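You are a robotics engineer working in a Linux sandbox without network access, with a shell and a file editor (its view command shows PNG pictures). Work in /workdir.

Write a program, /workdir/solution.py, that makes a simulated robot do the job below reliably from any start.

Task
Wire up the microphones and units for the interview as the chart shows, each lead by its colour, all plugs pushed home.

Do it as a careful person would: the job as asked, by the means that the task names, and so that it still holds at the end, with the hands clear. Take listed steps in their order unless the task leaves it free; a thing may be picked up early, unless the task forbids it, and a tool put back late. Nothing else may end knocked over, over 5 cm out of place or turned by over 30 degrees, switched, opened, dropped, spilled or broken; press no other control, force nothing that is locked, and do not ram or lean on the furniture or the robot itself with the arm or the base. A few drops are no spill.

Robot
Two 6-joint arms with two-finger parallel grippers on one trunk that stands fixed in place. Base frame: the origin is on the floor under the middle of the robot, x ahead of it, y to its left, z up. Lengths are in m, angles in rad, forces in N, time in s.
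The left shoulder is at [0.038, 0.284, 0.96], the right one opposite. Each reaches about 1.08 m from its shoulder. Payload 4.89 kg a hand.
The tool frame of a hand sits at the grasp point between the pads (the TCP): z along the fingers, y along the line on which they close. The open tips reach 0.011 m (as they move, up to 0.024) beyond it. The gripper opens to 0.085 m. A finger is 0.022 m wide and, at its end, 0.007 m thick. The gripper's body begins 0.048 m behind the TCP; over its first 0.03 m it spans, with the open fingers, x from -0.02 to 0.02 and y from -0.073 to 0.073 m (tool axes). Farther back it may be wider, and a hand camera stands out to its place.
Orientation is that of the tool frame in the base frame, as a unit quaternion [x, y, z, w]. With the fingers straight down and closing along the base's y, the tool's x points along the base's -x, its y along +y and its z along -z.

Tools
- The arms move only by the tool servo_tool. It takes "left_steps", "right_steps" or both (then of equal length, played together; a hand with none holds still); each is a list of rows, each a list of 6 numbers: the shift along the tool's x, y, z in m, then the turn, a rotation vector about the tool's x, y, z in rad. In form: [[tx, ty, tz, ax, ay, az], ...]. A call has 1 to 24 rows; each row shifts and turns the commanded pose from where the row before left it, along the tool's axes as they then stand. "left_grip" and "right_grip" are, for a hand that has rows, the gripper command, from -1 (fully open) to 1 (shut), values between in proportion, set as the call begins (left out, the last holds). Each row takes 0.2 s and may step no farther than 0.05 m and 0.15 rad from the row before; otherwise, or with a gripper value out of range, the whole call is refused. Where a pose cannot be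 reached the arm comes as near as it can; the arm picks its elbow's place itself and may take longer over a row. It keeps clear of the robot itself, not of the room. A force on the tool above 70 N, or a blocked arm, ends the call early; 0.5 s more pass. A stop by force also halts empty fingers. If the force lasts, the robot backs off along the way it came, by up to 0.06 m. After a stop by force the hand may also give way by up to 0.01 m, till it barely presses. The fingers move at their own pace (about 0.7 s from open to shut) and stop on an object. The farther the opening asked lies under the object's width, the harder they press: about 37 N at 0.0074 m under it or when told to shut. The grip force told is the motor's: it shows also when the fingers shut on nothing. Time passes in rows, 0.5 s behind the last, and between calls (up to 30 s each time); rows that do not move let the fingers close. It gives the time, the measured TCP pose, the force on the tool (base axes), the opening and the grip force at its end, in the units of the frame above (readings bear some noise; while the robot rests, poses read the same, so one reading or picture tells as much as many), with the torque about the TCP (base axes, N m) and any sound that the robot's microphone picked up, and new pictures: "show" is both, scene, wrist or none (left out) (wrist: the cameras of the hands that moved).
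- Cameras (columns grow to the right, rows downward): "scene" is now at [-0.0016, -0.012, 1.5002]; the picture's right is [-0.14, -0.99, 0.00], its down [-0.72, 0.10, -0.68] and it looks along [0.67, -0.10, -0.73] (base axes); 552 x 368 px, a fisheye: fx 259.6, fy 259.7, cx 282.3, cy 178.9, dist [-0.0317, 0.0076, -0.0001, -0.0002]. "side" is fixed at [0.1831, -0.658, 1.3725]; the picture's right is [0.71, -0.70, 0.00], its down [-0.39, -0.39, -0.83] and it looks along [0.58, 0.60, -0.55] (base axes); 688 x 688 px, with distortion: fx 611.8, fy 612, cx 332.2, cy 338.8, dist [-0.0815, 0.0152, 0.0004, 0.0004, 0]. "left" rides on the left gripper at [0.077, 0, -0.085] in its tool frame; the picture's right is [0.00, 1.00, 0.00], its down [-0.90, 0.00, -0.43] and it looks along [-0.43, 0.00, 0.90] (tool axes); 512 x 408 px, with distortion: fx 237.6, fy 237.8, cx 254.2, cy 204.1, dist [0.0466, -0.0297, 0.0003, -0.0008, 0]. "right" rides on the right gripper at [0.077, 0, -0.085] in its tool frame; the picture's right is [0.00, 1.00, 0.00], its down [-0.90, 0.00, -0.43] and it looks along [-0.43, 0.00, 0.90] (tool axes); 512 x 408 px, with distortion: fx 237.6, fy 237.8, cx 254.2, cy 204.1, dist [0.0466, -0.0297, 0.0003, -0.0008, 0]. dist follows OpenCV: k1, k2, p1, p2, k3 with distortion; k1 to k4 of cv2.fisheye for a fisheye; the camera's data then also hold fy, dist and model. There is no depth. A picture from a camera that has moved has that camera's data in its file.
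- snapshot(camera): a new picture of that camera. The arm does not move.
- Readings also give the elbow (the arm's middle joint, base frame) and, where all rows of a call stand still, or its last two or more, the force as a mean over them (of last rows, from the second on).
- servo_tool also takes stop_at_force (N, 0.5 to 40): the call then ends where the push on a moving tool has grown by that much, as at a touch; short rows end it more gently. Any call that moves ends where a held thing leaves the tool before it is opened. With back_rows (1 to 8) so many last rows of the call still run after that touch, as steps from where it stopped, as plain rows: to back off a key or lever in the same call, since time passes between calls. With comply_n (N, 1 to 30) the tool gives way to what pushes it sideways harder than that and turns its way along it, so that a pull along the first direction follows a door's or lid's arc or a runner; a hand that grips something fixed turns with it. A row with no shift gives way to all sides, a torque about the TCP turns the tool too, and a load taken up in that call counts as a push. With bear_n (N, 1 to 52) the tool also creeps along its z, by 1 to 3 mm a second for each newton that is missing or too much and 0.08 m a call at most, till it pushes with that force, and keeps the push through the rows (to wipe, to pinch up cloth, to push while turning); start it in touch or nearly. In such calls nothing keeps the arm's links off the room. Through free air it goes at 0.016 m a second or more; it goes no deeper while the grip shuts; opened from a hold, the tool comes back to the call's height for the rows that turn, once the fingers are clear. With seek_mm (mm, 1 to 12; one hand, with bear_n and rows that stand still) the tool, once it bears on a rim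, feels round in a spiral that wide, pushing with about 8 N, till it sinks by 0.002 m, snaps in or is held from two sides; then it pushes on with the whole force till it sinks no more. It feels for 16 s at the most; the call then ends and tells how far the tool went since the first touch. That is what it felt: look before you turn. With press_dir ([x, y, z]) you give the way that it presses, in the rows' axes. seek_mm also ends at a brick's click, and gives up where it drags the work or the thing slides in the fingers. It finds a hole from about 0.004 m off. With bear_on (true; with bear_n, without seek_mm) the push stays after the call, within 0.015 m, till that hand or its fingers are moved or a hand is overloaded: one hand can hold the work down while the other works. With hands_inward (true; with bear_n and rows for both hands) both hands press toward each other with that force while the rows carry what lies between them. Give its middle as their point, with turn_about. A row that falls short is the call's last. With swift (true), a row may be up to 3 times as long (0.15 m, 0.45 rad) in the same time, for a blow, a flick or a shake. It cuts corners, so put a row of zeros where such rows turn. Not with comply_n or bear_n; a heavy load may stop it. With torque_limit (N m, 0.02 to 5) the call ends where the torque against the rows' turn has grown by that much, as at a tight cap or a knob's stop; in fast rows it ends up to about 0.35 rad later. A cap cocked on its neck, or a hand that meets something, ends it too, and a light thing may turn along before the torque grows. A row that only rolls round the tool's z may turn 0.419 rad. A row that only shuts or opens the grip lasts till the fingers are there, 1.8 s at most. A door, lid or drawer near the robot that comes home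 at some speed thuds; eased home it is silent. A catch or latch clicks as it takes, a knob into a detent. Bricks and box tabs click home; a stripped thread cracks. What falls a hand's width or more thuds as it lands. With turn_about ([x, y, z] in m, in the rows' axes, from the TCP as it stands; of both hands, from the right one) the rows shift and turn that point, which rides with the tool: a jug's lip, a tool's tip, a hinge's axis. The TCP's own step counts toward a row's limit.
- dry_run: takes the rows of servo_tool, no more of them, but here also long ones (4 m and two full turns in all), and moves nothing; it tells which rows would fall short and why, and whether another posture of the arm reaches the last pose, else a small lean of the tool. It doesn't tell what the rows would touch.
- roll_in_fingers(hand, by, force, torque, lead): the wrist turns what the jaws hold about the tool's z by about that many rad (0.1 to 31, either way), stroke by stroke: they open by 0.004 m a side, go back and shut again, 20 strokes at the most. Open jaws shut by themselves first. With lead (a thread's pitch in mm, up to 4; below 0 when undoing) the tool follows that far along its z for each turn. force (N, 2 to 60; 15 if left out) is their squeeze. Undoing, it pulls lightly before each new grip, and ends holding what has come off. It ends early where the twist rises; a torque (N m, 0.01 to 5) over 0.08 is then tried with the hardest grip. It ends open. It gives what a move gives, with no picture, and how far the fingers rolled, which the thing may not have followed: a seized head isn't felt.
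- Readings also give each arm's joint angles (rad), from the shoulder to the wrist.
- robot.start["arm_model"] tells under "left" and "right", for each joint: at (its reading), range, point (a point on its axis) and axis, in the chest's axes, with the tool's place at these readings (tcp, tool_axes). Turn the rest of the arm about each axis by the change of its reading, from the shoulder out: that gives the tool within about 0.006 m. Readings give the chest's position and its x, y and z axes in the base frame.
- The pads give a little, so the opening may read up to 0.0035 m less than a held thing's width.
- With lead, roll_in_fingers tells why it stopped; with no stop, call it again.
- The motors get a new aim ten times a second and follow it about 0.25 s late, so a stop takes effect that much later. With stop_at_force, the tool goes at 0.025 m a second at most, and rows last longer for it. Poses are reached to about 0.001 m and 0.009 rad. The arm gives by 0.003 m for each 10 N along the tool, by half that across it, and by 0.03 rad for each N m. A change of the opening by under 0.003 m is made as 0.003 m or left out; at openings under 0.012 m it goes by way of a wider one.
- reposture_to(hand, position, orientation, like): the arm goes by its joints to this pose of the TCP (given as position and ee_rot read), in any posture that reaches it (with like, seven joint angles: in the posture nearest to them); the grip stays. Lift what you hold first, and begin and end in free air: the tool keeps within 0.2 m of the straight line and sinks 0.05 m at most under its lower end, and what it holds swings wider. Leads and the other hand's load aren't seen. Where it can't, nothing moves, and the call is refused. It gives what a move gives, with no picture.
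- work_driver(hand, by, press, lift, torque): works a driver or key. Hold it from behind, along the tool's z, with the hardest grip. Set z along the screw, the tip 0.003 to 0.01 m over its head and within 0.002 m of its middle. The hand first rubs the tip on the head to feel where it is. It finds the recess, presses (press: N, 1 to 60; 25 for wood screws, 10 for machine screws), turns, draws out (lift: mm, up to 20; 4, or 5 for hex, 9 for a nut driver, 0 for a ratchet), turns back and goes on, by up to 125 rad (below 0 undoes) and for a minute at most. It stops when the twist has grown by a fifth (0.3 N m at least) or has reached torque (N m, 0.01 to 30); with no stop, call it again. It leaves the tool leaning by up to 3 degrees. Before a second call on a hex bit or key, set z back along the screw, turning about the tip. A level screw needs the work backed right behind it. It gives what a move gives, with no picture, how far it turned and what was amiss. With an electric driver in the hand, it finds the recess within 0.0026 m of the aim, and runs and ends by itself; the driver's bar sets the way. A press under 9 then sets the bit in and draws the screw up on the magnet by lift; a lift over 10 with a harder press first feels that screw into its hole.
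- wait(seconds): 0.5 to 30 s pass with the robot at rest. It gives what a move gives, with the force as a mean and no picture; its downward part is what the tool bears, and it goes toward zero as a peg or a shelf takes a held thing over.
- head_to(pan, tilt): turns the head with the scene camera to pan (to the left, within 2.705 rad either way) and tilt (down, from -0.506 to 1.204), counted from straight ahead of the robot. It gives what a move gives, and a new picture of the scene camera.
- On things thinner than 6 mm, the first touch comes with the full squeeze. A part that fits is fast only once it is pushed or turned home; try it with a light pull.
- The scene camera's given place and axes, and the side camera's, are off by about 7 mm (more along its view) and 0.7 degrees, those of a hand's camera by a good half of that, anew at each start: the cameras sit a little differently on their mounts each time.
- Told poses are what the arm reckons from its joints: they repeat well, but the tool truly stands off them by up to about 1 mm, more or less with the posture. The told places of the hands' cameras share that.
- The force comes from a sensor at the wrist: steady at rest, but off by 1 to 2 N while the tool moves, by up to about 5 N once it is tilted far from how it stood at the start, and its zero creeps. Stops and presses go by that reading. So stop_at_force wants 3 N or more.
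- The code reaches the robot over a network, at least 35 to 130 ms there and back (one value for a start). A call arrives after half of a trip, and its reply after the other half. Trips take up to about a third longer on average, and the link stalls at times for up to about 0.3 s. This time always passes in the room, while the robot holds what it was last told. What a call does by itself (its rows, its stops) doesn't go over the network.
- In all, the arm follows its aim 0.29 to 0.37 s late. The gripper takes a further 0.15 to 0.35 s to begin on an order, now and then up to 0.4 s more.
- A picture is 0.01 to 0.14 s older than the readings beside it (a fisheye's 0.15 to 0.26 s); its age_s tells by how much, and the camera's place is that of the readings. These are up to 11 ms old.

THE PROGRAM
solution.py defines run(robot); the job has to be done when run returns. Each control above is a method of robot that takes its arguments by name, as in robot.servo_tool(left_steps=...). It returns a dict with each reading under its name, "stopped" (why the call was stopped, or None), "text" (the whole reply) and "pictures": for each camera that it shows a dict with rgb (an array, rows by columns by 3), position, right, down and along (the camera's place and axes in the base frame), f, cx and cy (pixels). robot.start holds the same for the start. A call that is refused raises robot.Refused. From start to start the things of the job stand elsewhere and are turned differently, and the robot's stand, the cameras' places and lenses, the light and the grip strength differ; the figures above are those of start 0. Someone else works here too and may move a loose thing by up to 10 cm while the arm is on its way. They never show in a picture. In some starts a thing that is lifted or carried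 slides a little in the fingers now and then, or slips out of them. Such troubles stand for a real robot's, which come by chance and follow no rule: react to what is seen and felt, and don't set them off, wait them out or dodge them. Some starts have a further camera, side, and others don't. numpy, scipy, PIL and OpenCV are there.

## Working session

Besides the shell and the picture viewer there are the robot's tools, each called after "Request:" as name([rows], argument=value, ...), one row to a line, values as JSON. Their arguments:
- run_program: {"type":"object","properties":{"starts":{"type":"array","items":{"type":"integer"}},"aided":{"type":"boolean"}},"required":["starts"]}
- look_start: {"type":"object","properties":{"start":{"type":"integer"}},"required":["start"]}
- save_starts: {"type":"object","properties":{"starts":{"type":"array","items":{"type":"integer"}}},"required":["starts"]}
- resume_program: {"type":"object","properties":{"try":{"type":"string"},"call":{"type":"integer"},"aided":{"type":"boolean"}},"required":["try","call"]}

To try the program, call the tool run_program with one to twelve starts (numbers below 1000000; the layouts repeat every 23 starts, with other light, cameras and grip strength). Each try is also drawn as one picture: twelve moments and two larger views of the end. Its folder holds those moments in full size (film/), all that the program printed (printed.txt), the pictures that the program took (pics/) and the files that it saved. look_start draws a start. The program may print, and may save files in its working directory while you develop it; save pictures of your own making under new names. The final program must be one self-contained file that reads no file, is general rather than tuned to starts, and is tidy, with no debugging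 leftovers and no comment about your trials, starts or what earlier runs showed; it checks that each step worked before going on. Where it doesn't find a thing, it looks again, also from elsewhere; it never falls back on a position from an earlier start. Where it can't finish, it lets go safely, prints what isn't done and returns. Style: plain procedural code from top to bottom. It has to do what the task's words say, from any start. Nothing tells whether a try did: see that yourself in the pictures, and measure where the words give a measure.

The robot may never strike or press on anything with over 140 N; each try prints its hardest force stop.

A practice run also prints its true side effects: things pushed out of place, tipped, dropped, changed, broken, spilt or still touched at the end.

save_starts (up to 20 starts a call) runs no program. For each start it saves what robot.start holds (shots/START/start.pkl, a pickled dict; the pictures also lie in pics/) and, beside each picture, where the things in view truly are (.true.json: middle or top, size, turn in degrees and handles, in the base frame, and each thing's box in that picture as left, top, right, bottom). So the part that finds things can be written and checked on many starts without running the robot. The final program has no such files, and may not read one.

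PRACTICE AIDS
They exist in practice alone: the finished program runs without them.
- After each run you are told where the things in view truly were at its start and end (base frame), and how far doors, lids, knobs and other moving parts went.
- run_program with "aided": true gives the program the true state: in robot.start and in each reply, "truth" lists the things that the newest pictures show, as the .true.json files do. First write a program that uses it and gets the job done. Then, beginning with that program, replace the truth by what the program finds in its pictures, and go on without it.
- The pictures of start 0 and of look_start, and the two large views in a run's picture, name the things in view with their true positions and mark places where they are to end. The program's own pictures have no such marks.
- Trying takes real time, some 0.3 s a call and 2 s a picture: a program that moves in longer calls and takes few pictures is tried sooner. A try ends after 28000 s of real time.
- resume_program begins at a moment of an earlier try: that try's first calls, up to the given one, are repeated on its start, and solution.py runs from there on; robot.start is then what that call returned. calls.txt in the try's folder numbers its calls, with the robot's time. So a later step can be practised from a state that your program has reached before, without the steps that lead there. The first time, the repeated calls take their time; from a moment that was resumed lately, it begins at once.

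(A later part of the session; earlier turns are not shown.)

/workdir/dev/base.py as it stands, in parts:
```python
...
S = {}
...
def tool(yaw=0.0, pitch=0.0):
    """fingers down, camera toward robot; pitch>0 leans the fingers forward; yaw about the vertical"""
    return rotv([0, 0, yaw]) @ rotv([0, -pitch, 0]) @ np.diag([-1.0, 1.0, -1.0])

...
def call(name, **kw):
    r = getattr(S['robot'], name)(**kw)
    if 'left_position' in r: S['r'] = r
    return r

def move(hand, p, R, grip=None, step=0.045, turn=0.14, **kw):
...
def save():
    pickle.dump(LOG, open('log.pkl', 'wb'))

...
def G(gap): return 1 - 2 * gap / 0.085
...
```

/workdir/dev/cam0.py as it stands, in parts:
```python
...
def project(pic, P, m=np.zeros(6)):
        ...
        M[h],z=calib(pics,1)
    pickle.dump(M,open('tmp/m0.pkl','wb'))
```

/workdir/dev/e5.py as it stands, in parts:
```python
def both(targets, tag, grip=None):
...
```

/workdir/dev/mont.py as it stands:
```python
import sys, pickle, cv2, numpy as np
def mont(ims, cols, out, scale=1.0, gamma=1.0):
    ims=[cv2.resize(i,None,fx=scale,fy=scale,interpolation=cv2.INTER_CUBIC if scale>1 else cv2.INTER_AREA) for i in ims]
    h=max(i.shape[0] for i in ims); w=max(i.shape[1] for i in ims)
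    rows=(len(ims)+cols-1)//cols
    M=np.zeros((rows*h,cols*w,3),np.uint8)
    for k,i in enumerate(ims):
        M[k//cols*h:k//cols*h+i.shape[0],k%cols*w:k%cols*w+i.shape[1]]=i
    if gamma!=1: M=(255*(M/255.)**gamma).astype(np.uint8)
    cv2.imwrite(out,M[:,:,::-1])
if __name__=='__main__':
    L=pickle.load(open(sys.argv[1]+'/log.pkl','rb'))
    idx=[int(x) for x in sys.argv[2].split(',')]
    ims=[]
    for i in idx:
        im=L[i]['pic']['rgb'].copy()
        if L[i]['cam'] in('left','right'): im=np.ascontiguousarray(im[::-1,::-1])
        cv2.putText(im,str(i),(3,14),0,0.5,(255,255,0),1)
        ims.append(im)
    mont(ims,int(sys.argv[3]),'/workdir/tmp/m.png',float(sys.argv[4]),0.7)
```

Request:
run_program(starts=[1,2,4,8,10,11,12,14,16,17,20,22], aided=true)

```text
start 1: the program ran to its end; ended at 28 s after 13 calls; force stops 0; side effects: none; picture: runs/008_start1/film.png
truly, at the start (base frame, m): red patch lead middle [0.81, 0.356, 0.744]; red microphone plug middle [0.787, 0.213, 0.75], turned 179.0 degrees; red microphone plug middle [0.826, 0.212, 0.75], turned -1.0 degrees; yellow patch lead middle [0.735, 0.338, 0.744]; yellow microphone plug middle [0.718, 0.196, 0.75], turned 0.0 degrees; yellow microphone plug middle [0.752, 0.196, 0.75], turned -180.0 degrees; green patch lead middle [0.676, 0.388, 0.744]; green microphone plug middle [0.644, 0.248, 0.75], turned -7.0 degrees; green microphone plug middle [0.675, 0.245, 0.75], turned 173.0 degrees; blue patch lead middle [0.854, -0.318, 0.774]; blue jack plug middle [0.806, -0.207, 0.747], turned -177.0 degrees; blue jack plug middle [0.839, -0.204, 0.747], turned 5.0 degrees; white patch lead middle [0.725, -0.369, 0.744]; white jack plug middle [0.715, -0.231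, 0.747], turned 180.0 degrees; white jack plug middle [0.752, -0.232, 0.747], turned 175.0 degrees; orange patch lead middle [0.682, -0.373, 0.744]
truly, at the end (base frame, m): red patch lead middle [0.81, 0.356, 0.744]; red microphone plug middle [0.787, 0.213, 0.75], turned 179.0 degrees; red microphone plug middle [0.826, 0.212, 0.75], turned -1.0 degrees; yellow patch lead middle [0.735, 0.338, 0.744]; yellow microphone plug middle [0.718, 0.196, 0.75], turned 0.0 degrees; yellow microphone plug middle [0.752, 0.196, 0.75], turned -180.0 degrees; green patch lead middle [0.676, 0.388, 0.744]; green microphone plug middle [0.644, 0.248, 0.75], turned -7.0 degrees; green microphone plug middle [0.675, 0.245, 0.75], turned 173.0 degrees; blue patch lead middle [0.854, -0.318, 0.774]; blue jack plug middle [0.806, -0.207, 0.747], turned -177.0 degrees; blue jack plug middle [0.839, -0.204, 0.747], turned 5.0 degrees; white patch lead middle [0.725, -0.369, 0.744]; white jack plug middle [0.715, -0.231, 0.747], turned 180.0 degrees; white jack plug middle [0.752, -0.232, 0.747], turned 175.0 degrees; orange patch lead middle [0.682, -0.373, 0.744]

start 2: the program ran to its end; ended at 29 s after 13 calls; force stops 0; side effects: none; picture: runs/008_start2/film.png
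truly, at the start (base frame, m): red patch lead middle [0.805, 0.289, 0.744]; red microphone plug middle [0.786, 0.146, 0.75], turned 180.0 degrees; red microphone plug middle [0.824, 0.146, 0.75], turned 0.0 degrees; yellow patch lead middle [0.735, 0.288, 0.744]; yellow microphone plug middle [0.718, 0.146, 0.75], turned 0.0 degrees; yellow microphone plug middle [0.752, 0.146, 0.75], turned -180.0 degrees; green patch lead middle [0.696, 0.339, 0.745]; green microphone plug middle [0.638, 0.206, 0.75], turned 163.0 degrees; green microphone plug middle [0.672, 0.197, 0.75], turned 168.0 degrees; blue patch lead middle [0.811, -0.377, 0.743]; blue jack plug middle [0.787, -0.241, 0.747], turned 3.0 degrees; blue jack plug middle [0.822, -0.24, 0.747], turned -178.0 degrees; white patch lead middle [0.735, -0.379, 0.743]; white jack plug middle [0.718, -0.242, 0.747], turned 179.0 degrees; white jack plug middle [0.752, -0.242, 0.747], turned 0.0 degrees; orange patch lead middle [0.664, -0.428, 0.743]
truly, at the end (base frame, m): red patch lead middle [0.805, 0.289, 0.744]; red microphone plug middle [0.786, 0.146, 0.75], turned 180.0 degrees; red microphone plug middle [0.824, 0.146, 0.75], turned 0.0 degrees; yellow patch lead middle [0.735, 0.288, 0.744]; yellow microphone plug middle [0.718, 0.146, 0.75], turned 0.0 degrees; yellow microphone plug middle [0.752, 0.146, 0.75], turned -180.0 degrees; green patch lead middle [0.696, 0.339, 0.745]; green microphone plug middle [0.638, 0.206, 0.75], turned 163.0 degrees; green microphone plug middle [0.672, 0.197, 0.75], turned 168.0 degrees; blue patch lead middle [0.811, -0.377, 0.743]; blue jack plug middle [0.787, -0.241, 0.747], turned 3.0 degrees; blue jack plug middle [0.822, -0.24, 0.747], turned -178.0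 degrees; white patch lead middle [0.735, -0.379, 0.743]; white jack plug middle [0.718, -0.242, 0.747], turned 179.0 degrees; white jack plug middle [0.752, -0.242, 0.747], turned 0.0 degrees; orange patch lead middle [0.664, -0.428, 0.743]

start 4: the program ran to its end; ended at 30 s after 13 calls; force stops 0; side effects: none; picture: runs/008_start4/film.png
truly, at the start (base frame, m): red patch lead middle [0.805, 0.289, 0.744]; red microphone plug middle [0.786, 0.146, 0.75], turned 180.0 degrees; red microphone plug middle [0.824, 0.146, 0.75], turned 0.0 degrees; yellow patch lead middle [0.735, 0.288, 0.744]; yellow microphone plug middle [0.718, 0.146, 0.75], turned 0.0 degrees; yellow microphone plug middle [0.752, 0.146, 0.75], turned -180.0 degrees; green patch lead middle [0.668, 0.351, 0.744]; green microphone plug middle [0.645, 0.209, 0.75], turned -3.0 degrees; green microphone plug middle [0.676, 0.207, 0.75], turned 177.0 degrees; blue patch lead middle [0.81, -0.379, 0.743]; blue jack plug middle [0.799, -0.243, 0.747], turned 1.0 degrees; blue jack plug middle [0.834, -0.242, 0.747], turned -180.0 degrees; white patch lead middle [0.708, -0.4, 0.744]; white jack plug middle [0.719, -0.264, 0.747], turned 170.0 degrees; white jack plug middle [0.754, -0.267, 0.747], turned 167.0 degrees; orange patch lead middle [0.667, -0.397, 0.744]
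truly, at the end (base frame, m): red patch lead middle [0.805, 0.289, 0.744]; red microphone plug middle [0.786, 0.146, 0.75], turned 180.0 degrees; red microphone plug middle [0.824, 0.146, 0.75], turned 0.0 degrees; yellow patch lead middle [0.735, 0.288, 0.744]; yellow microphone plug middle [0.718, 0.146, 0.75], turned 0.0 degrees; yellow microphone plug middle [0.752, 0.146, 0.75], turned -180.0 degrees; green patch lead middle [0.668, 0.351, 0.744]; green microphone plug middle [0.645, 0.209, 0.75], turned -3.0 degrees; green microphone plug middle [0.676, 0.207, 0.75], turned 177.0 degrees; blue patch lead middle [0.81, -0.379, 0.743]; blue jack plug middle [0.799, -0.243, 0.747], turned 1.0 degrees; blue jack plug middle [0.834, -0.242, 0.747], turned -180.0 degrees; white patch lead middle [0.708, -0.4, 0.744]; white jack plug middle [0.719, -0.264, 0.747], turned 170.0 degrees; white jack plug middle [0.754, -0.267, 0.747], turned 167.0 degrees; orange patch lead middle [0.667, -0.397, 0.744]

start 8: the program ran to its end; ended at 32 s after 13 calls; force stops 0; side effects: none; picture: runs/008_start8/film.png
truly, at the start (base frame, m): red patch lead middle [0.805, 0.289, 0.744]; red microphone plug middle [0.786, 0.146, 0.75], turned 180.0 degrees; red microphone plug middle [0.824, 0.146, 0.75], turned 0.0 degrees; yellow patch lead middle [0.735, 0.288, 0.744]; yellow microphone plug middle [0.718, 0.146, 0.75], turned 0.0 degrees; yellow microphone plug middle [0.752, 0.146, 0.75], turned -180.0 degrees; green patch lead middle [0.638, 0.298, 0.744]; green microphone plug middle [0.634, 0.155, 0.75], turned 5.0 degrees; green microphone plug middle [0.665, 0.157, 0.75], turned -175.0 degrees; blue patch lead middle [0.8, -0.382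, 0.743]; blue jack plug middle [0.793, -0.244, 0.747], turned -4.0 degrees; blue jack plug middle [0.828, -0.247, 0.747], turned 175.0 degrees; white patch lead middle [0.738, -0.362, 0.743]; white jack plug middle [0.716, -0.226, 0.747], turned -179.0 degrees; white jack plug middle [0.751, -0.225, 0.747], turned 2.0 degrees; orange patch lead middle [0.643, -0.374, 0.743]
truly, at the end (base frame, m): red patch lead middle [0.805, 0.289, 0.744]; red microphone plug middle [0.786, 0.146, 0.75], turned 180.0 degrees; red microphone plug middle [0.824, 0.146, 0.75], turned 0.0 degrees; yellow patch lead middle [0.735, 0.288, 0.744]; yellow microphone plug middle [0.718, 0.146, 0.75], turned 0.0 degrees; yellow microphone plug middle [0.752, 0.146, 0.75], turned -180.0 degrees; green patch lead middle [0.638, 0.298, 0.744]; green microphone plug middle [0.634, 0.155, 0.75], turned 5.0 degrees; green microphone plug middle [0.665, 0.157, 0.75], turned -175.0 degrees; blue patch lead middle [0.8, -0.382, 0.743]; blue jack plug middle [0.793, -0.244, 0.747], turned -4.0 degrees; blue jack plug middle [0.828, -0.247, 0.747], turned 175.0 degrees; white patch lead middle [0.738, -0.362, 0.743]; white jack plug middle [0.716, -0.226, 0.747], turned -179.0 degrees; white jack plug middle [0.751, -0.225, 0.747], turned 2.0 degrees; orange patch lead middle [0.643, -0.374, 0.743]

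start 10: the program ran to its end; ended at 30 s after 13 calls; force stops 0; side effects: none; picture: runs/008_start10/film.png
truly, at the start (base frame, m): red patch lead middle [0.805, 0.289, 0.744]; red microphone plug middle [0.786, 0.146, 0.75], turned 180.0 degrees; red microphone plug middle [0.824, 0.146, 0.75], turned 0.0 degrees; yellow patch lead middle [0.735, 0.288, 0.744]; yellow microphone plug middle [0.718, 0.146, 0.75], turned 0.0 degrees; yellow microphone plug middle [0.752, 0.146, 0.75], turned -180.0 degrees; green patch lead middle [0.644, 0.283, 0.744]; green microphone plug middle [0.629, 0.14, 0.75], turned 0.0 degrees; green microphone plug middle [0.66, 0.14, 0.75], turned -180.0 degrees; blue patch lead middle [0.824, -0.392, 0.743]; blue jack plug middle [0.794, -0.258, 0.747], turned 6.0 degrees; blue jack plug middle [0.829, -0.255, 0.747], turned 8.0 degrees; white patch lead middle [0.726, -0.425, 0.743]; white jack plug middle [0.722, -0.287, 0.747], turned 174.0 degrees; white jack plug middle [0.757, -0.29, 0.747], turned -5.0 degrees; orange patch lead middle [0.62, -0.396, 0.743]
truly, at the end (base frame, m): red patch lead middle [0.805, 0.289, 0.744]; red microphone plug middle [0.786, 0.146, 0.75], turned 180.0 degrees; red microphone plug middle [0.824, 0.146, 0.75], turned 0.0 degrees; yellow patch lead middle [0.735, 0.288, 0.744]; yellow microphone plug middle [0.718, 0.146, 0.75], turned 0.0 degrees; yellow microphone plug middle [0.752, 0.146, 0.75], turned -180.0 degrees; green patch lead middle [0.644, 0.283, 0.744]; green microphone plug middle [0.629, 0.14, 0.75], turned 0.0 degrees; green microphone plug middle [0.66, 0.14, 0.75], turned -180.0 degrees; blue patch lead middle [0.824, -0.392, 0.743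]; blue jack plug middle [0.794, -0.258, 0.747], turned 6.0 degrees; blue jack plug middle [0.829, -0.255, 0.747], turned 8.0 degrees; white patch lead middle [0.726, -0.425, 0.743]; white jack plug middle [0.722, -0.287, 0.747], turned 174.0 degrees; white jack plug middle [0.757, -0.29, 0.747], turned -5.0 degrees; orange patch lead middle [0.62, -0.396, 0.743]

start 11: the program ran to its end; ended at 30 s after 13 calls; force stops 0; side effects: none; picture: runs/008_start11/film.png
truly, at the start (base frame, m): red patch lead middle [0.805, 0.189, 0.744]; red microphone plug middle [0.786, 0.046, 0.75], turned 180.0 degrees; red microphone plug middle [0.824, 0.046, 0.75], turned 0.0 degrees; yellow patch lead middle [0.735, 0.188, 0.744]; yellow microphone plug middle [0.718, 0.046, 0.75], turned 0.0 degrees; yellow microphone plug middle [0.752, 0.046, 0.75], turned -180.0 degrees; green patch lead middle [0.638, 0.193, 0.744]; green microphone plug middle [0.633, 0.049, 0.75], turned 4.0 degrees; green microphone plug middle [0.665, 0.051, 0.75], turned -176.0 degrees; blue patch lead middle [0.805, -0.479, 0.743]; blue jack plug middle [0.787, -0.342, 0.747], turned 0.0 degrees; blue jack plug middle [0.823, -0.342, 0.747], turned 179.0 degrees; white patch lead middle [0.747, -0.519, 0.743]; white jack plug middle [0.718, -0.384, 0.747], turned -176.0 degrees; white jack plug middle [0.753, -0.381, 0.747], turned 5.0 degrees; orange patch lead middle [0.652, -0.505, 0.743]
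truly, at the end (base frame, m): red patch lead middle [0.805, 0.189, 0.744]; red microphone plug middle [0.786, 0.046, 0.75], turned 180.0 degrees; red microphone plug middle [0.824, 0.046, 0.75], turned 0.0 degrees; yellow patch lead middle [0.735, 0.188, 0.744]; yellow microphone plug middle [0.718, 0.046, 0.75], turned 0.0 degrees; yellow microphone plug middle [0.752, 0.046, 0.75], turned -180.0 degrees; green patch lead middle [0.638, 0.193, 0.744]; green microphone plug middle [0.633, 0.049, 0.75], turned 4.0 degrees; green microphone plug middle [0.665, 0.051, 0.75], turned -176.0 degrees; blue patch lead middle [0.805, -0.479, 0.743]; blue jack plug middle [0.787, -0.342, 0.747], turned 0.0 degrees; blue jack plug middle [0.823, -0.342, 0.747], turned 179.0 degrees; white patch lead middle [0.747, -0.519, 0.743]; white jack plug middle [0.718, -0.384, 0.747], turned -176.0 degrees; white jack plug middle [0.753, -0.381, 0.747], turned 5.0 degrees; orange patch lead middle [0.652, -0.505, 0.743]

start 12: the program ran to its end; ended at 30 s after 13 calls; force stops 0; side effects: none; picture: runs/008_start12/film.png
truly, at the start (base frame, m): red patch lead middle [0.805, 0.339, 0.744]; red microphone plug middle [0.786, 0.196, 0.75], turned 180.0 degrees; red microphone plug middle [0.824, 0.196, 0.75], turned 0.0 degrees; yellow patch lead middle [0.735, 0.338, 0.744]; yellow microphone plug middle [0.718, 0.196, 0.75], turned 0.0 degrees; yellow microphone plug middle [0.752, 0.196, 0.75], turned -180.0 degrees; green patch lead middle [0.652, 0.365, 0.744]; green microphone plug middle [0.645, 0.222, 0.75], turned 3.0 degrees; green microphone plug middle [0.676, 0.223, 0.75], turned -177.0 degrees; blue patch lead middle [0.781, -0.347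, 0.744]; blue jack plug middle [0.792, -0.214, 0.747], turned 169.0 degrees; blue jack plug middle [0.826, -0.212, 0.747], turned 169.0 degrees; white patch lead middle [0.739, -0.338, 0.744]; white jack plug middle [0.718, -0.2, 0.747], turned 176.0 degrees; white jack plug middle [0.753, -0.203, 0.747], turned 0.0 degrees; orange patch lead middle [0.668, -0.329, 0.743]
truly, at the end (base frame, m): red patch lead middle [0.805, 0.339, 0.744]; red microphone plug middle [0.786, 0.196, 0.75], turned 180.0 degrees; red microphone plug middle [0.824, 0.196, 0.75], turned 0.0 degrees; yellow patch lead middle [0.735, 0.338, 0.744]; yellow microphone plug middle [0.718, 0.196, 0.75], turned 0.0 degrees; yellow microphone plug middle [0.752, 0.196, 0.75], turned -180.0 degrees; green patch lead middle [0.652, 0.365, 0.744]; green microphone plug middle [0.645, 0.222, 0.75], turned 3.0 degrees; green microphone plug middle [0.676, 0.223, 0.75], turned -177.0 degrees; blue patch lead middle [0.781, -0.347, 0.744]; blue jack plug middle [0.792, -0.214, 0.747], turned 169.0 degrees; blue jack plug middle [0.826, -0.212, 0.747], turned 169.0 degrees; white patch lead middle [0.739, -0.338, 0.744]; white jack plug middle [0.718, -0.2, 0.747], turned 176.0 degrees; white jack plug middle [0.753, -0.203, 0.747], turned 0.0 degrees; orange patch lead middle [0.668, -0.329, 0.743]

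start 14: the program ran to its end; ended at 30 s after 13 calls; force stops 0; side effects: none; picture: runs/008_start14/film.png
truly, at the start (base frame, m): red patch lead middle [0.805, 0.239, 0.744]; red microphone plug middle [0.786, 0.096, 0.75], turned 180.0 degrees; red microphone plug middle [0.824, 0.096, 0.75], turned 0.0 degrees; yellow patch lead middle [0.735, 0.238, 0.744]; yellow microphone plug middle [0.718, 0.096, 0.75], turned 0.0 degrees; yellow microphone plug middle [0.752, 0.096, 0.75], turned -180.0 degrees; green patch lead middle [0.664, 0.23, 0.744]; green microphone plug middle [0.645, 0.088, 0.75], turned -2.0 degrees; green microphone plug middle [0.676, 0.087, 0.75], turned 178.0 degrees; blue patch lead middle [0.832, -0.427, 0.743]; blue jack plug middle [0.802, -0.297, 0.747], turned 15.0 degrees; blue jack plug middle [0.836, -0.288, 0.747], turned -166.0 degrees; white patch lead middle [0.758, -0.323, 0.743]; white jack plug middle [0.729, -0.187, 0.747], turned -176.0 degrees; white jack plug middle [0.764, -0.184, 0.747], turned 5.0 degrees; orange patch lead middle [0.704, -0.422, 0.743]
truly, at the end (base frame, m): red patch lead middle [0.805, 0.239, 0.744]; red microphone plug middle [0.786, 0.096, 0.75], turned 180.0 degrees; red microphone plug middle [0.824, 0.096, 0.75], turned 0.0 degrees; yellow patch lead middle [0.735, 0.238, 0.744]; yellow microphone plug middle [0.718, 0.096, 0.75], turned 0.0 degrees; yellow microphone plug middle [0.752, 0.096, 0.75], turned -180.0 degrees; green patch lead middle [0.664, 0.23, 0.744]; green microphone plug middle [0.645, 0.088, 0.75], turned -2.0 degrees; green microphone plug middle [0.676, 0.087, 0.75], turned 178.0 degrees; blue patch lead middle [0.832, -0.427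, 0.743]; blue jack plug middle [0.802, -0.297, 0.747], turned 15.0 degrees; blue jack plug middle [0.836, -0.288, 0.747], turned -166.0 degrees; white patch lead middle [0.758, -0.323, 0.743]; white jack plug middle [0.729, -0.187, 0.747], turned -176.0 degrees; white jack plug middle [0.764, -0.184, 0.747], turned 5.0 degrees; orange patch lead middle [0.704, -0.422, 0.743]

start 16: the program ran to its end; ended at 29 s after 13 calls; force stops 0; side effects: none; picture: runs/008_start16/film.png
truly, at the start (base frame, m): red patch lead middle [0.805, 0.289, 0.744]; red microphone plug middle [0.786, 0.146, 0.75], turned 180.0 degrees; red microphone plug middle [0.824, 0.146, 0.75], turned 0.0 degrees; yellow patch lead middle [0.735, 0.288, 0.744]; yellow microphone plug middle [0.718, 0.146, 0.75], turned 0.0 degrees; yellow microphone plug middle [0.752, 0.146, 0.75], turned -180.0 degrees; green patch lead middle [0.655, 0.295, 0.744]; green microphone plug middle [0.632, 0.153, 0.75], turned -3.0 degrees; green microphone plug middle [0.663, 0.152, 0.75], turned 177.0 degrees; blue patch lead middle [0.841, -0.393, 0.743]; blue jack plug middle [0.808, -0.273, 0.747], turned 30.0 degrees; blue jack plug middle [0.838, -0.256, 0.747], turned 29.0 degrees; white patch lead middle [0.742, -0.39, 0.743]; white jack plug middle [0.726, -0.252, 0.747], turned 82.0 degrees; white jack plug middle [0.761, -0.253, 0.747], turned 0.0 degrees; orange patch lead middle [0.615, -0.382, 0.742]
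truly, at the end (base frame, m): red patch lead middle [0.805, 0.289, 0.744]; red microphone plug middle [0.786, 0.146, 0.75], turned 180.0 degrees; red microphone plug middle [0.824, 0.146, 0.75], turned 0.0 degrees; yellow patch lead middle [0.735, 0.288, 0.744]; yellow microphone plug middle [0.718, 0.146, 0.75], turned 0.0 degrees; yellow microphone plug middle [0.752, 0.146, 0.75], turned -180.0 degrees; green patch lead middle [0.655, 0.295, 0.744]; green microphone plug middle [0.632, 0.153, 0.75], turned -3.0 degrees; green microphone plug middle [0.663, 0.152, 0.75], turned 177.0 degrees; blue patch lead middle [0.841, -0.393, 0.743]; blue jack plug middle [0.808, -0.273, 0.747], turned 30.0 degrees; blue jack plug middle [0.838, -0.256, 0.747], turned 29.0 degrees; white patch lead middle [0.742, -0.39, 0.743]; white jack plug middle [0.726, -0.252, 0.747], turned 82.0 degrees; white jack plug middle [0.761, -0.253, 0.747], turned 0.0 degrees; orange patch lead middle [0.615, -0.382, 0.742]

start 17: the program ran to its end; ended at 31 s after 13 calls; force stops 0; side effects: none; picture: runs/008_start17/film.png
truly, at the start (base frame, m): red patch lead middle [0.805, 0.389, 0.744]; red microphone plug middle [0.786, 0.246, 0.75], turned 180.0 degrees; red microphone plug middle [0.824, 0.246, 0.75], turned 0.0 degrees; yellow patch lead middle [0.735, 0.388, 0.744]; yellow microphone plug middle [0.718, 0.246, 0.75], turned 0.0 degrees; yellow microphone plug middle [0.752, 0.246, 0.75], turned -180.0 degrees; green patch lead middle [0.669, 0.416, 0.744]; green microphone plug middle [0.64, 0.275, 0.75], turned -6.0 degrees; green microphone plug middle [0.671, 0.272, 0.75], turned 174.0 degrees; blue patch lead middle [0.823, -0.287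, 0.743]; blue jack plug middle [0.8, -0.151, 0.747], turned 2.0 degrees; blue jack plug middle [0.835, -0.15, 0.747], turned -179.0 degrees; white patch lead middle [0.74, -0.296, 0.743]; white jack plug middle [0.719, -0.16, 0.747], turned -179.0 degrees; white jack plug middle [0.754, -0.159, 0.747], turned 2.0 degrees; orange patch lead middle [0.657, -0.294, 0.743]
truly, at the end (base frame, m): red patch lead middle [0.805, 0.389, 0.744]; red microphone plug middle [0.786, 0.246, 0.75], turned 180.0 degrees; red microphone plug middle [0.824, 0.246, 0.75], turned 0.0 degrees; yellow patch lead middle [0.735, 0.388, 0.744]; yellow microphone plug middle [0.718, 0.246, 0.75], turned 0.0 degrees; yellow microphone plug middle [0.752, 0.246, 0.75], turned -180.0 degrees; green patch lead middle [0.669, 0.416, 0.744]; green microphone plug middle [0.64, 0.275, 0.75], turned -6.0 degrees; green microphone plug middle [0.671, 0.272, 0.75], turned 174.0 degrees; blue patch lead middle [0.823, -0.287, 0.743]; blue jack plug middle [0.8, -0.151, 0.747], turned 2.0 degrees; blue jack plug middle [0.835, -0.15, 0.747], turned -179.0 degrees; white patch lead middle [0.74, -0.296, 0.743]; white jack plug middle [0.719, -0.16, 0.747], turned -179.0 degrees; white jack plug middle [0.754, -0.159, 0.747], turned 2.0 degrees; orange patch lead middle [0.657, -0.294, 0.743]

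start 20: the program ran to its end; ended at 30 s after 13 calls; force stops 0; side effects: none; picture: runs/008_start20/film.png
truly, at the start (base frame, m): red patch lead middle [0.805, 0.239, 0.744]; red microphone plug middle [0.786, 0.096, 0.75], turned 180.0 degrees; red microphone plug middle [0.824, 0.096, 0.75], turned 0.0 degrees; yellow patch lead middle [0.735, 0.238, 0.744]; yellow microphone plug middle [0.718, 0.096, 0.75], turned 0.0 degrees; yellow microphone plug middle [0.752, 0.096, 0.75], turned -180.0 degrees; green patch lead middle [0.639, 0.236, 0.744]; green microphone plug middle [0.632, 0.092, 0.75], turned 4.0 degrees; green microphone plug middle [0.663, 0.094, 0.75], turned -176.0 degrees; blue patch lead middle [0.819, -0.427, 0.744]; blue jack plug middle [0.812, -0.287, 0.747], turned 13.0 degrees; blue jack plug middle [0.843, -0.299, 0.749], turned -166.0 degrees; white patch lead middle [0.764, -0.436, 0.743]; white jack plug middle [0.722, -0.305, 0.747], turned -169.0 degrees; white jack plug middle [0.756, -0.298, 0.747], turned 5.0 degrees; orange patch lead middle [0.642, -0.44, 0.743]
truly, at the end (base frame, m): red patch lead middle [0.805, 0.239, 0.744]; red microphone plug middle [0.786, 0.096, 0.75], turned 180.0 degrees; red microphone plug middle [0.824, 0.096, 0.75], turned 0.0 degrees; yellow patch lead middle [0.735, 0.238, 0.744]; yellow microphone plug middle [0.718, 0.096, 0.75], turned 0.0 degrees; yellow microphone plug middle [0.752, 0.096, 0.75], turned -180.0 degrees; green patch lead middle [0.639, 0.236, 0.744]; green microphone plug middle [0.632, 0.092, 0.75], turned 4.0 degrees; green microphone plug middle [0.663, 0.094, 0.75], turned -176.0 degrees; blue patch lead middle [0.819, -0.427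, 0.744]; blue jack plug middle [0.812, -0.287, 0.747], turned 13.0 degrees; blue jack plug middle [0.843, -0.299, 0.749], turned -166.0 degrees; white patch lead middle [0.764, -0.436, 0.743]; white jack plug middle [0.722, -0.305, 0.747], turned -169.0 degrees; white jack plug middle [0.756, -0.298, 0.747], turned 5.0 degrees; orange patch lead middle [0.642, -0.44, 0.743]

start 22: the program ran to its end; ended at 31 s after 13 calls; force stops 0; side effects: none; picture: runs/008_start22/film.png
truly, at the start (base frame, m): red patch lead middle [0.816, 0.262, 0.744]; red microphone plug middle [0.788, 0.12, 0.75], turned 176.0 degrees; red microphone plug middle [0.826, 0.118, 0.75], turned -4.0 degrees; yellow patch lead middle [0.735, 0.238, 0.744]; yellow microphone plug middle [0.718, 0.096, 0.75], turned 0.0 degrees; yellow microphone plug middle [0.752, 0.096, 0.75], turned -180.0 degrees; green patch lead middle [0.656, 0.237, 0.744]; green microphone plug middle [0.643, 0.094, 0.75], turned 1.0 degrees; green microphone plug middle [0.675, 0.094, 0.75], turned -179.0 degrees; blue patch lead middle [0.804, -0.421, 0.743]; blue jack plug middle [0.786, -0.285, 0.747], turned 1.0 degrees; blue jack plug middle [0.821, -0.284, 0.747], turned 179.0 degrees; white patch lead middle [0.776, -0.417, 0.745]; white jack plug middle [0.737, -0.284, 0.747], turned 25.0 degrees; white jack plug middle [0.76, -0.285, 0.75], turned -86.0 degrees; orange patch lead middle [0.694, -0.424, 0.743]
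truly, at the end (base frame, m): red patch lead middle [0.816, 0.262, 0.744]; red microphone plug middle [0.788, 0.12, 0.75], turned 176.0 degrees; red microphone plug middle [0.826, 0.118, 0.75], turned -4.0 degrees; yellow patch lead middle [0.735, 0.238, 0.744]; yellow microphone plug middle [0.718, 0.096, 0.75], turned 0.0 degrees; yellow microphone plug middle [0.752, 0.096, 0.75], turned -180.0 degrees; green patch lead middle [0.656, 0.237, 0.744]; green microphone plug middle [0.643, 0.094, 0.75], turned 1.0 degrees; green microphone plug middle [0.675, 0.094, 0.75], turned -179.0 degrees; blue patch lead middle [0.804, -0.421, 0.743]; blue jack plug middle [0.786, -0.285, 0.747], turned 1.0 degrees; blue jack plug middle [0.821, -0.284, 0.747], turned 179.0 degrees; white patch lead middle [0.776, -0.417, 0.745]; white jack plug middle [0.737, -0.284, 0.747], turned 25.0 degrees; white jack plug middle [0.76, -0.285, 0.75], turned -86.0 degrees; orange patch lead middle [0.694, -0.424, 0.743]
```

```bash
cd /workdir; ls runs
```

```text
003_start0
004_start0
005_start0
006_start0
007_start0
008_start1
008_start10
008_start11
008_start12
008_start14
008_start16
008_start17
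008_start2
008_start20
008_start22
008_start4
008_start8
```

```bash
cd /workdir
cat > dev/mm.py <<'EOF'
import sys,pickle,numpy as np,cv2
from mont import mont
# usage: mm.py cols scale run:idx ...
ims=[]
for a in sys.argv[3:]:
    r,ii=a.split(':')
    L=pickle.load(open(f'/workdir/runs/{r}/log.pkl','rb'))
    for i in ii.split(','):
        e=L[int(i)]; im=e['pic']['rgb']
        im=np.ascontiguousarray(im[::-1,::-1] if e['cam'] in('left','right') else im)
        cv2.putText(im,f"{r[-7:]}:{i} {e['tag']}",(3,14),0,0.5,(255,255,0),1); ims.append(im)
mont(ims,int(sys.argv[1]),'/workdir/tmp/m.png',float(sys.argv[2]),0.75)
EOF
python3 dev/mm.py 4 0.92 008_start1:0,1,2,3 008_start20:2,3,4,5 008_start22:1,3 008_start16:3 008_start8:3
```

```text
(no output)
```

View /workdir/tmp/m.png

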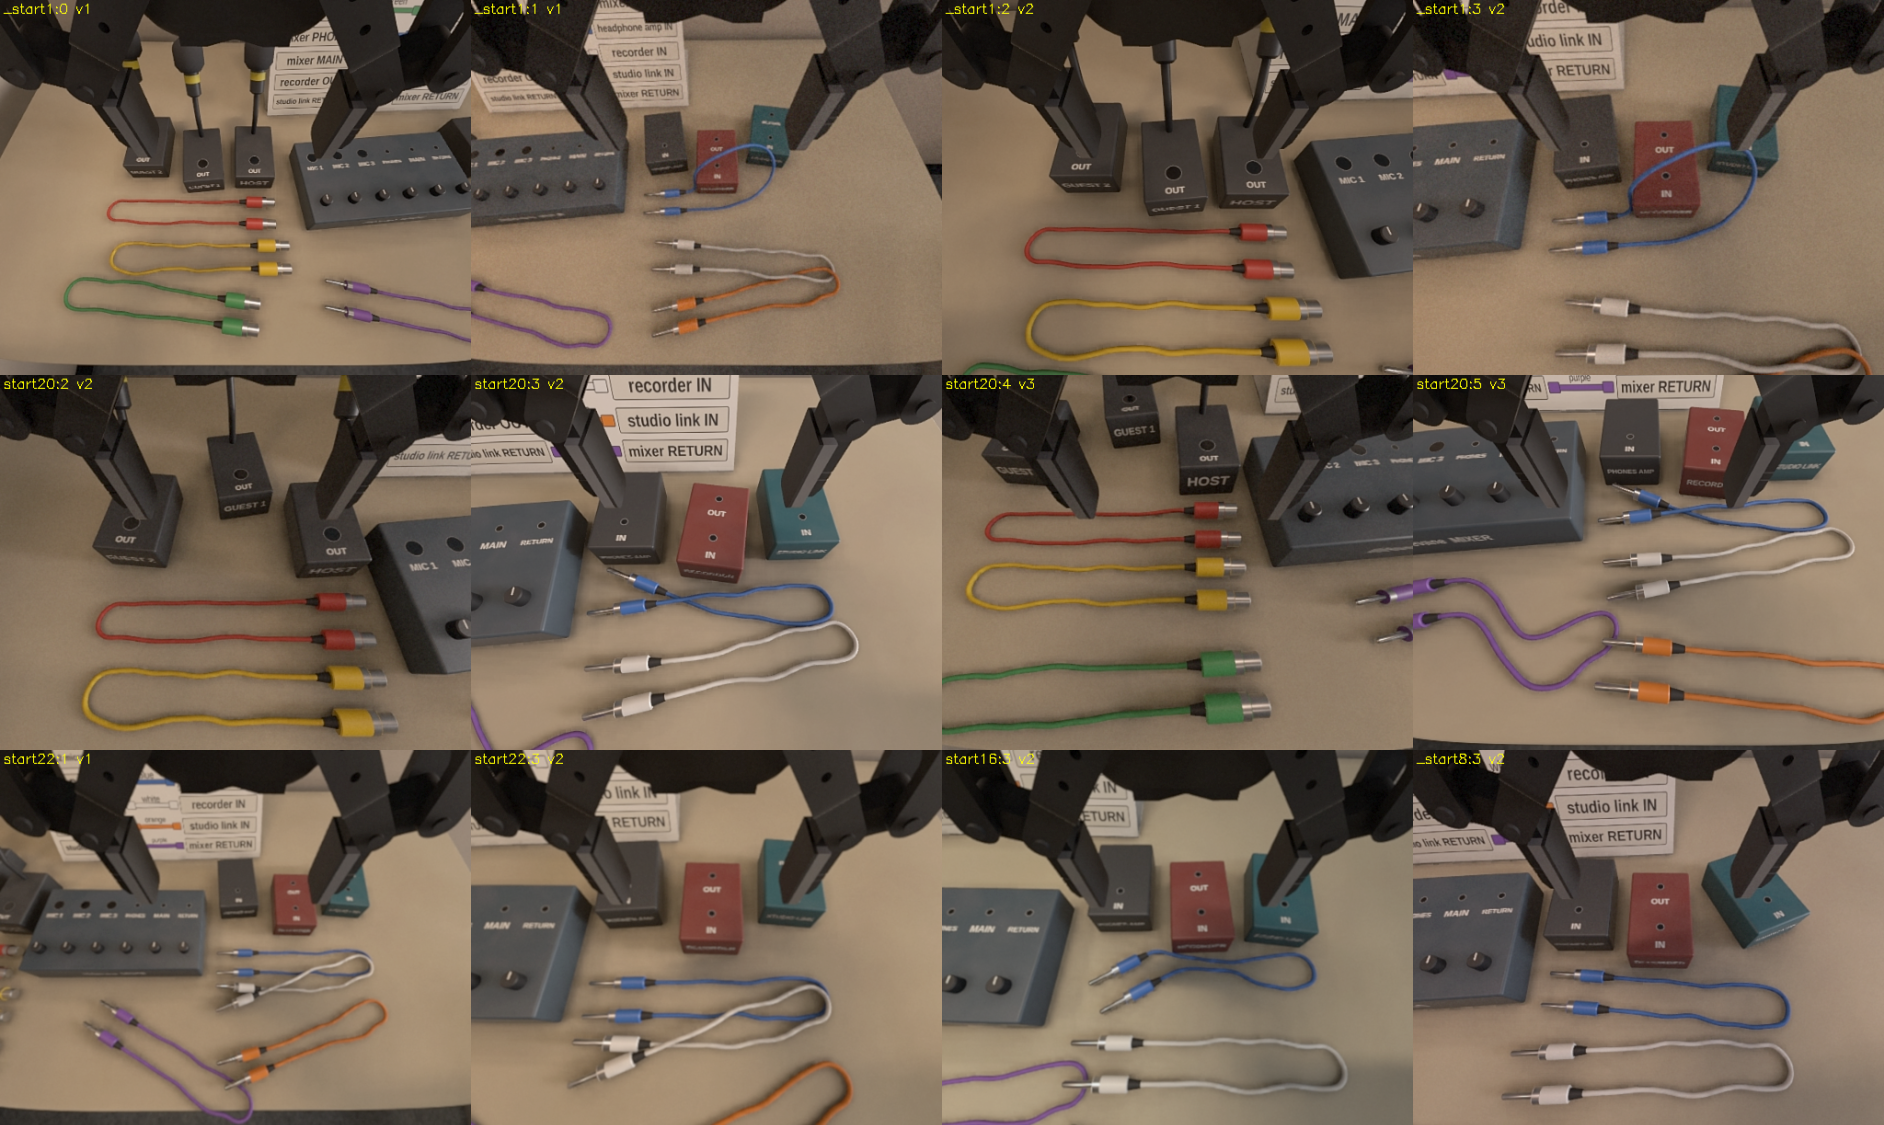

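```bash
cd /workdir && sed -n '1,/^def run/p' dev/e5.py | head -n -1 > dev/e6.py && cat >> dev/e6.py <<'EOF'
def run(robot):
    S['robot'] = robot; S['r'] = robot.start
    try:
        P = np.array([0.66, 0.12, 0.86])
        Rr = tool(np.pi/2, 1.2)
        for yaw, g in ((0, 0.028), (np.pi/2, 0.028), (-np.pi/2, 0.085), (np.pi/4, 0.0)):
            move('left', P, tool(yaw, 0), grip=G(g))
            both({'right': ([0.66, -0.12, 1.0], Rr)}, 'g')
        move('left', P, tool(0, 0))
        both({'right': ([0.66, -0.30, 1.1], Rr)}, 'g')
        move('left', [0.65, 0.35, 1.1], tool(0, 0))
        both({'right': ([0.80, -0.12, 0.97], tool(1.0, 1.0))}, 'mic')
        both({'right': ([0.72, 0.05, 0.97], tool(0.5, 0.9))}, 'mic')
        both({'right': ([0.70, -0.2, 1.05], tool(0.0, 0.9))}, 'chart')
        both({'right': ([0.70, -0.45, 1.05], tool(0.5, 0.9))}, 'chart')
    finally:
        save()
EOF
cat dev/base.py dev/e6.py > solution.py
```

```text
(no output)
```

Request:
run_program(starts=[0])

```text
start 0: the program ran to its end; ended at 37 s after 15 calls; force stops 0; side effects: none; picture: runs/009_start0/film.png
truly, at the start (base frame, m): red patch lead middle [0.812, 0.305, 0.744]; red microphone plug middle [0.789, 0.163, 0.75], turned 179.0 degrees; red microphone plug middle [0.827, 0.162, 0.75], turned -1.0 degrees; yellow patch lead middle [0.735, 0.288, 0.744]; yellow microphone plug middle [0.718, 0.146, 0.75], turned 0.0 degrees; yellow microphone plug middle [0.752, 0.146, 0.75], turned -180.0 degrees; green patch lead middle [0.663, 0.281, 0.744]; green microphone plug middle [0.644, 0.139, 0.75], turned -1.0 degrees; green microphone plug middle [0.675, 0.138, 0.75], turned 179.0 degrees; blue patch lead middle [0.799, -0.383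, 0.743]; blue jack plug middle [0.788, -0.246, 0.747], turned -3.0 degrees; blue jack plug middle [0.823, -0.248, 0.747], turned 176.0 degrees; white patch lead middle [0.739, -0.401, 0.743]; white jack plug middle [0.717, -0.265, 0.747], turned -179.0 degrees; white jack plug middle [0.752, -0.263, 0.747], turned 2.0 degrees; orange patch lead middle [0.635, -0.374, 0.743]
truly, at the end (base frame, m): red patch lead middle [0.812, 0.305, 0.744]; red microphone plug middle [0.789, 0.163, 0.75], turned 179.0 degrees; red microphone plug middle [0.827, 0.162, 0.75], turned -1.0 degrees; yellow patch lead middle [0.735, 0.288, 0.744]; yellow microphone plug middle [0.718, 0.146, 0.75], turned 0.0 degrees; yellow microphone plug middle [0.752, 0.146, 0.75], turned -180.0 degrees; green patch lead middle [0.663, 0.281, 0.744]; green microphone plug middle [0.644, 0.139, 0.75], turned -1.0 degrees; green microphone plug middle [0.675, 0.138, 0.75], turned 179.0 degrees; blue patch lead middle [0.799, -0.383, 0.743]; blue jack plug middle [0.788, -0.246, 0.747], turned -3.0 degrees; blue jack plug middle [0.823, -0.248, 0.747], turned 176.0 degrees; white patch lead middle [0.739, -0.401, 0.743]; white jack plug middle [0.717, -0.265, 0.747], turned -179.0 degrees; white jack plug middle [0.752, -0.263, 0.747], turned 2.0 degrees; orange patch lead middle [0.635, -0.374, 0.743]
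move left [0.66 0.12 0.86] err [-0.7 -0.4  0.2] [0.   0.23 0.  ] t 2.2 F [-0.5, 0.8, 0.3] [-0.13, -0.04, -0.01] gap 0.0275 []
move left [0.66 0.12 0.86] err [-0.3 -0.8 -0.1] [-0.08  0.08  0.  ] t 9.0 F [0.0, 0.9, -0.2] [-0.15, 0.03, 0.0] gap 0.0275 []
move left [0.66 0.12 0.86] err [-0.2 -0.4  0. ] [-0.08  0.24 -0.16] t 15.6 F [0.1, 0.2, 0.0] [-0.03, 0.03, -0.01] gap 0.0851 []
move left [0.66 0.12 0.86] err [ 0.2 -0.5 -0.1] [ 0.    0.   -0.08] t 21.0 F [-0.2, 0.7, -0.3] [-0.12, -0.02, -0.01] gap 0.0 []
move left [0.66 0.12 0.86] err [ 0.2 -0.6 -0.1] [-0.11 -0.11 -0.23] t 24.2 F [-0.1, 0.0, -0.2] [0.01, -0.01, -0.01] gap 0.0 []
move left [0.65 0.35 1.1 ] err [ 0.5 -0.1  0.1] [-0.34 -0.11 -0.11] t 28.6 F [0.0, 0.2, -0.7] [-0.04, 0.01, -0.02] gap 0.0 []
```

```bash
cd /workdir && cat > dev/g3.py <<'EOF'
from cam0 import *
M=pickle.load(open('tmp/m0.pkl','rb'))
L=pickle.load(open('runs/009_start0/log.pkl','rb'))
out=[]
for i,ax in ((0,0),(1,1),(2,1)):
    e=L[i]; p=np.array(e['r']['left_position']); R=Rot.from_quat(e['r']['left_ee_rot']).as_matrix()
    res=0.0004; a,b=np.mgrid[:780,:600]
    u=(b-300)*res; z=-0.27+a*res
    P=p+u[...,None]*R[:,ax]+z[...,None]*R[:,2]
    uv=project(e['pic'],P,M['right']).astype(np.float32)
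    o=cv2.remap(e['pic']['rgb'],uv[...,0],uv[...,1],cv2.INTER_CUBIC); o=(255*(o/255.)**0.55).astype(np.uint8)
    for zz in range(-26,5,2):
        r=int((zz/100+0.27)/res); cv2.putText(o,str(zz),(0,r+4),0,0.4,(255,255,0))
        for uu in range(-10,11,2):
            c=int(uu/100/res+300); cv2.circle(o,(c,r),1,(255,255,0),-1)
            if zz==-26: cv2.putText(o,str(uu),(c-8,12),0,0.4,(255,255,0))
    out.append(o)
cv2.imwrite('tmp/m.png',np.hstack(out)[:,:,::-1])
EOF
python3 dev/g3.py
```

```text
(no output)
```

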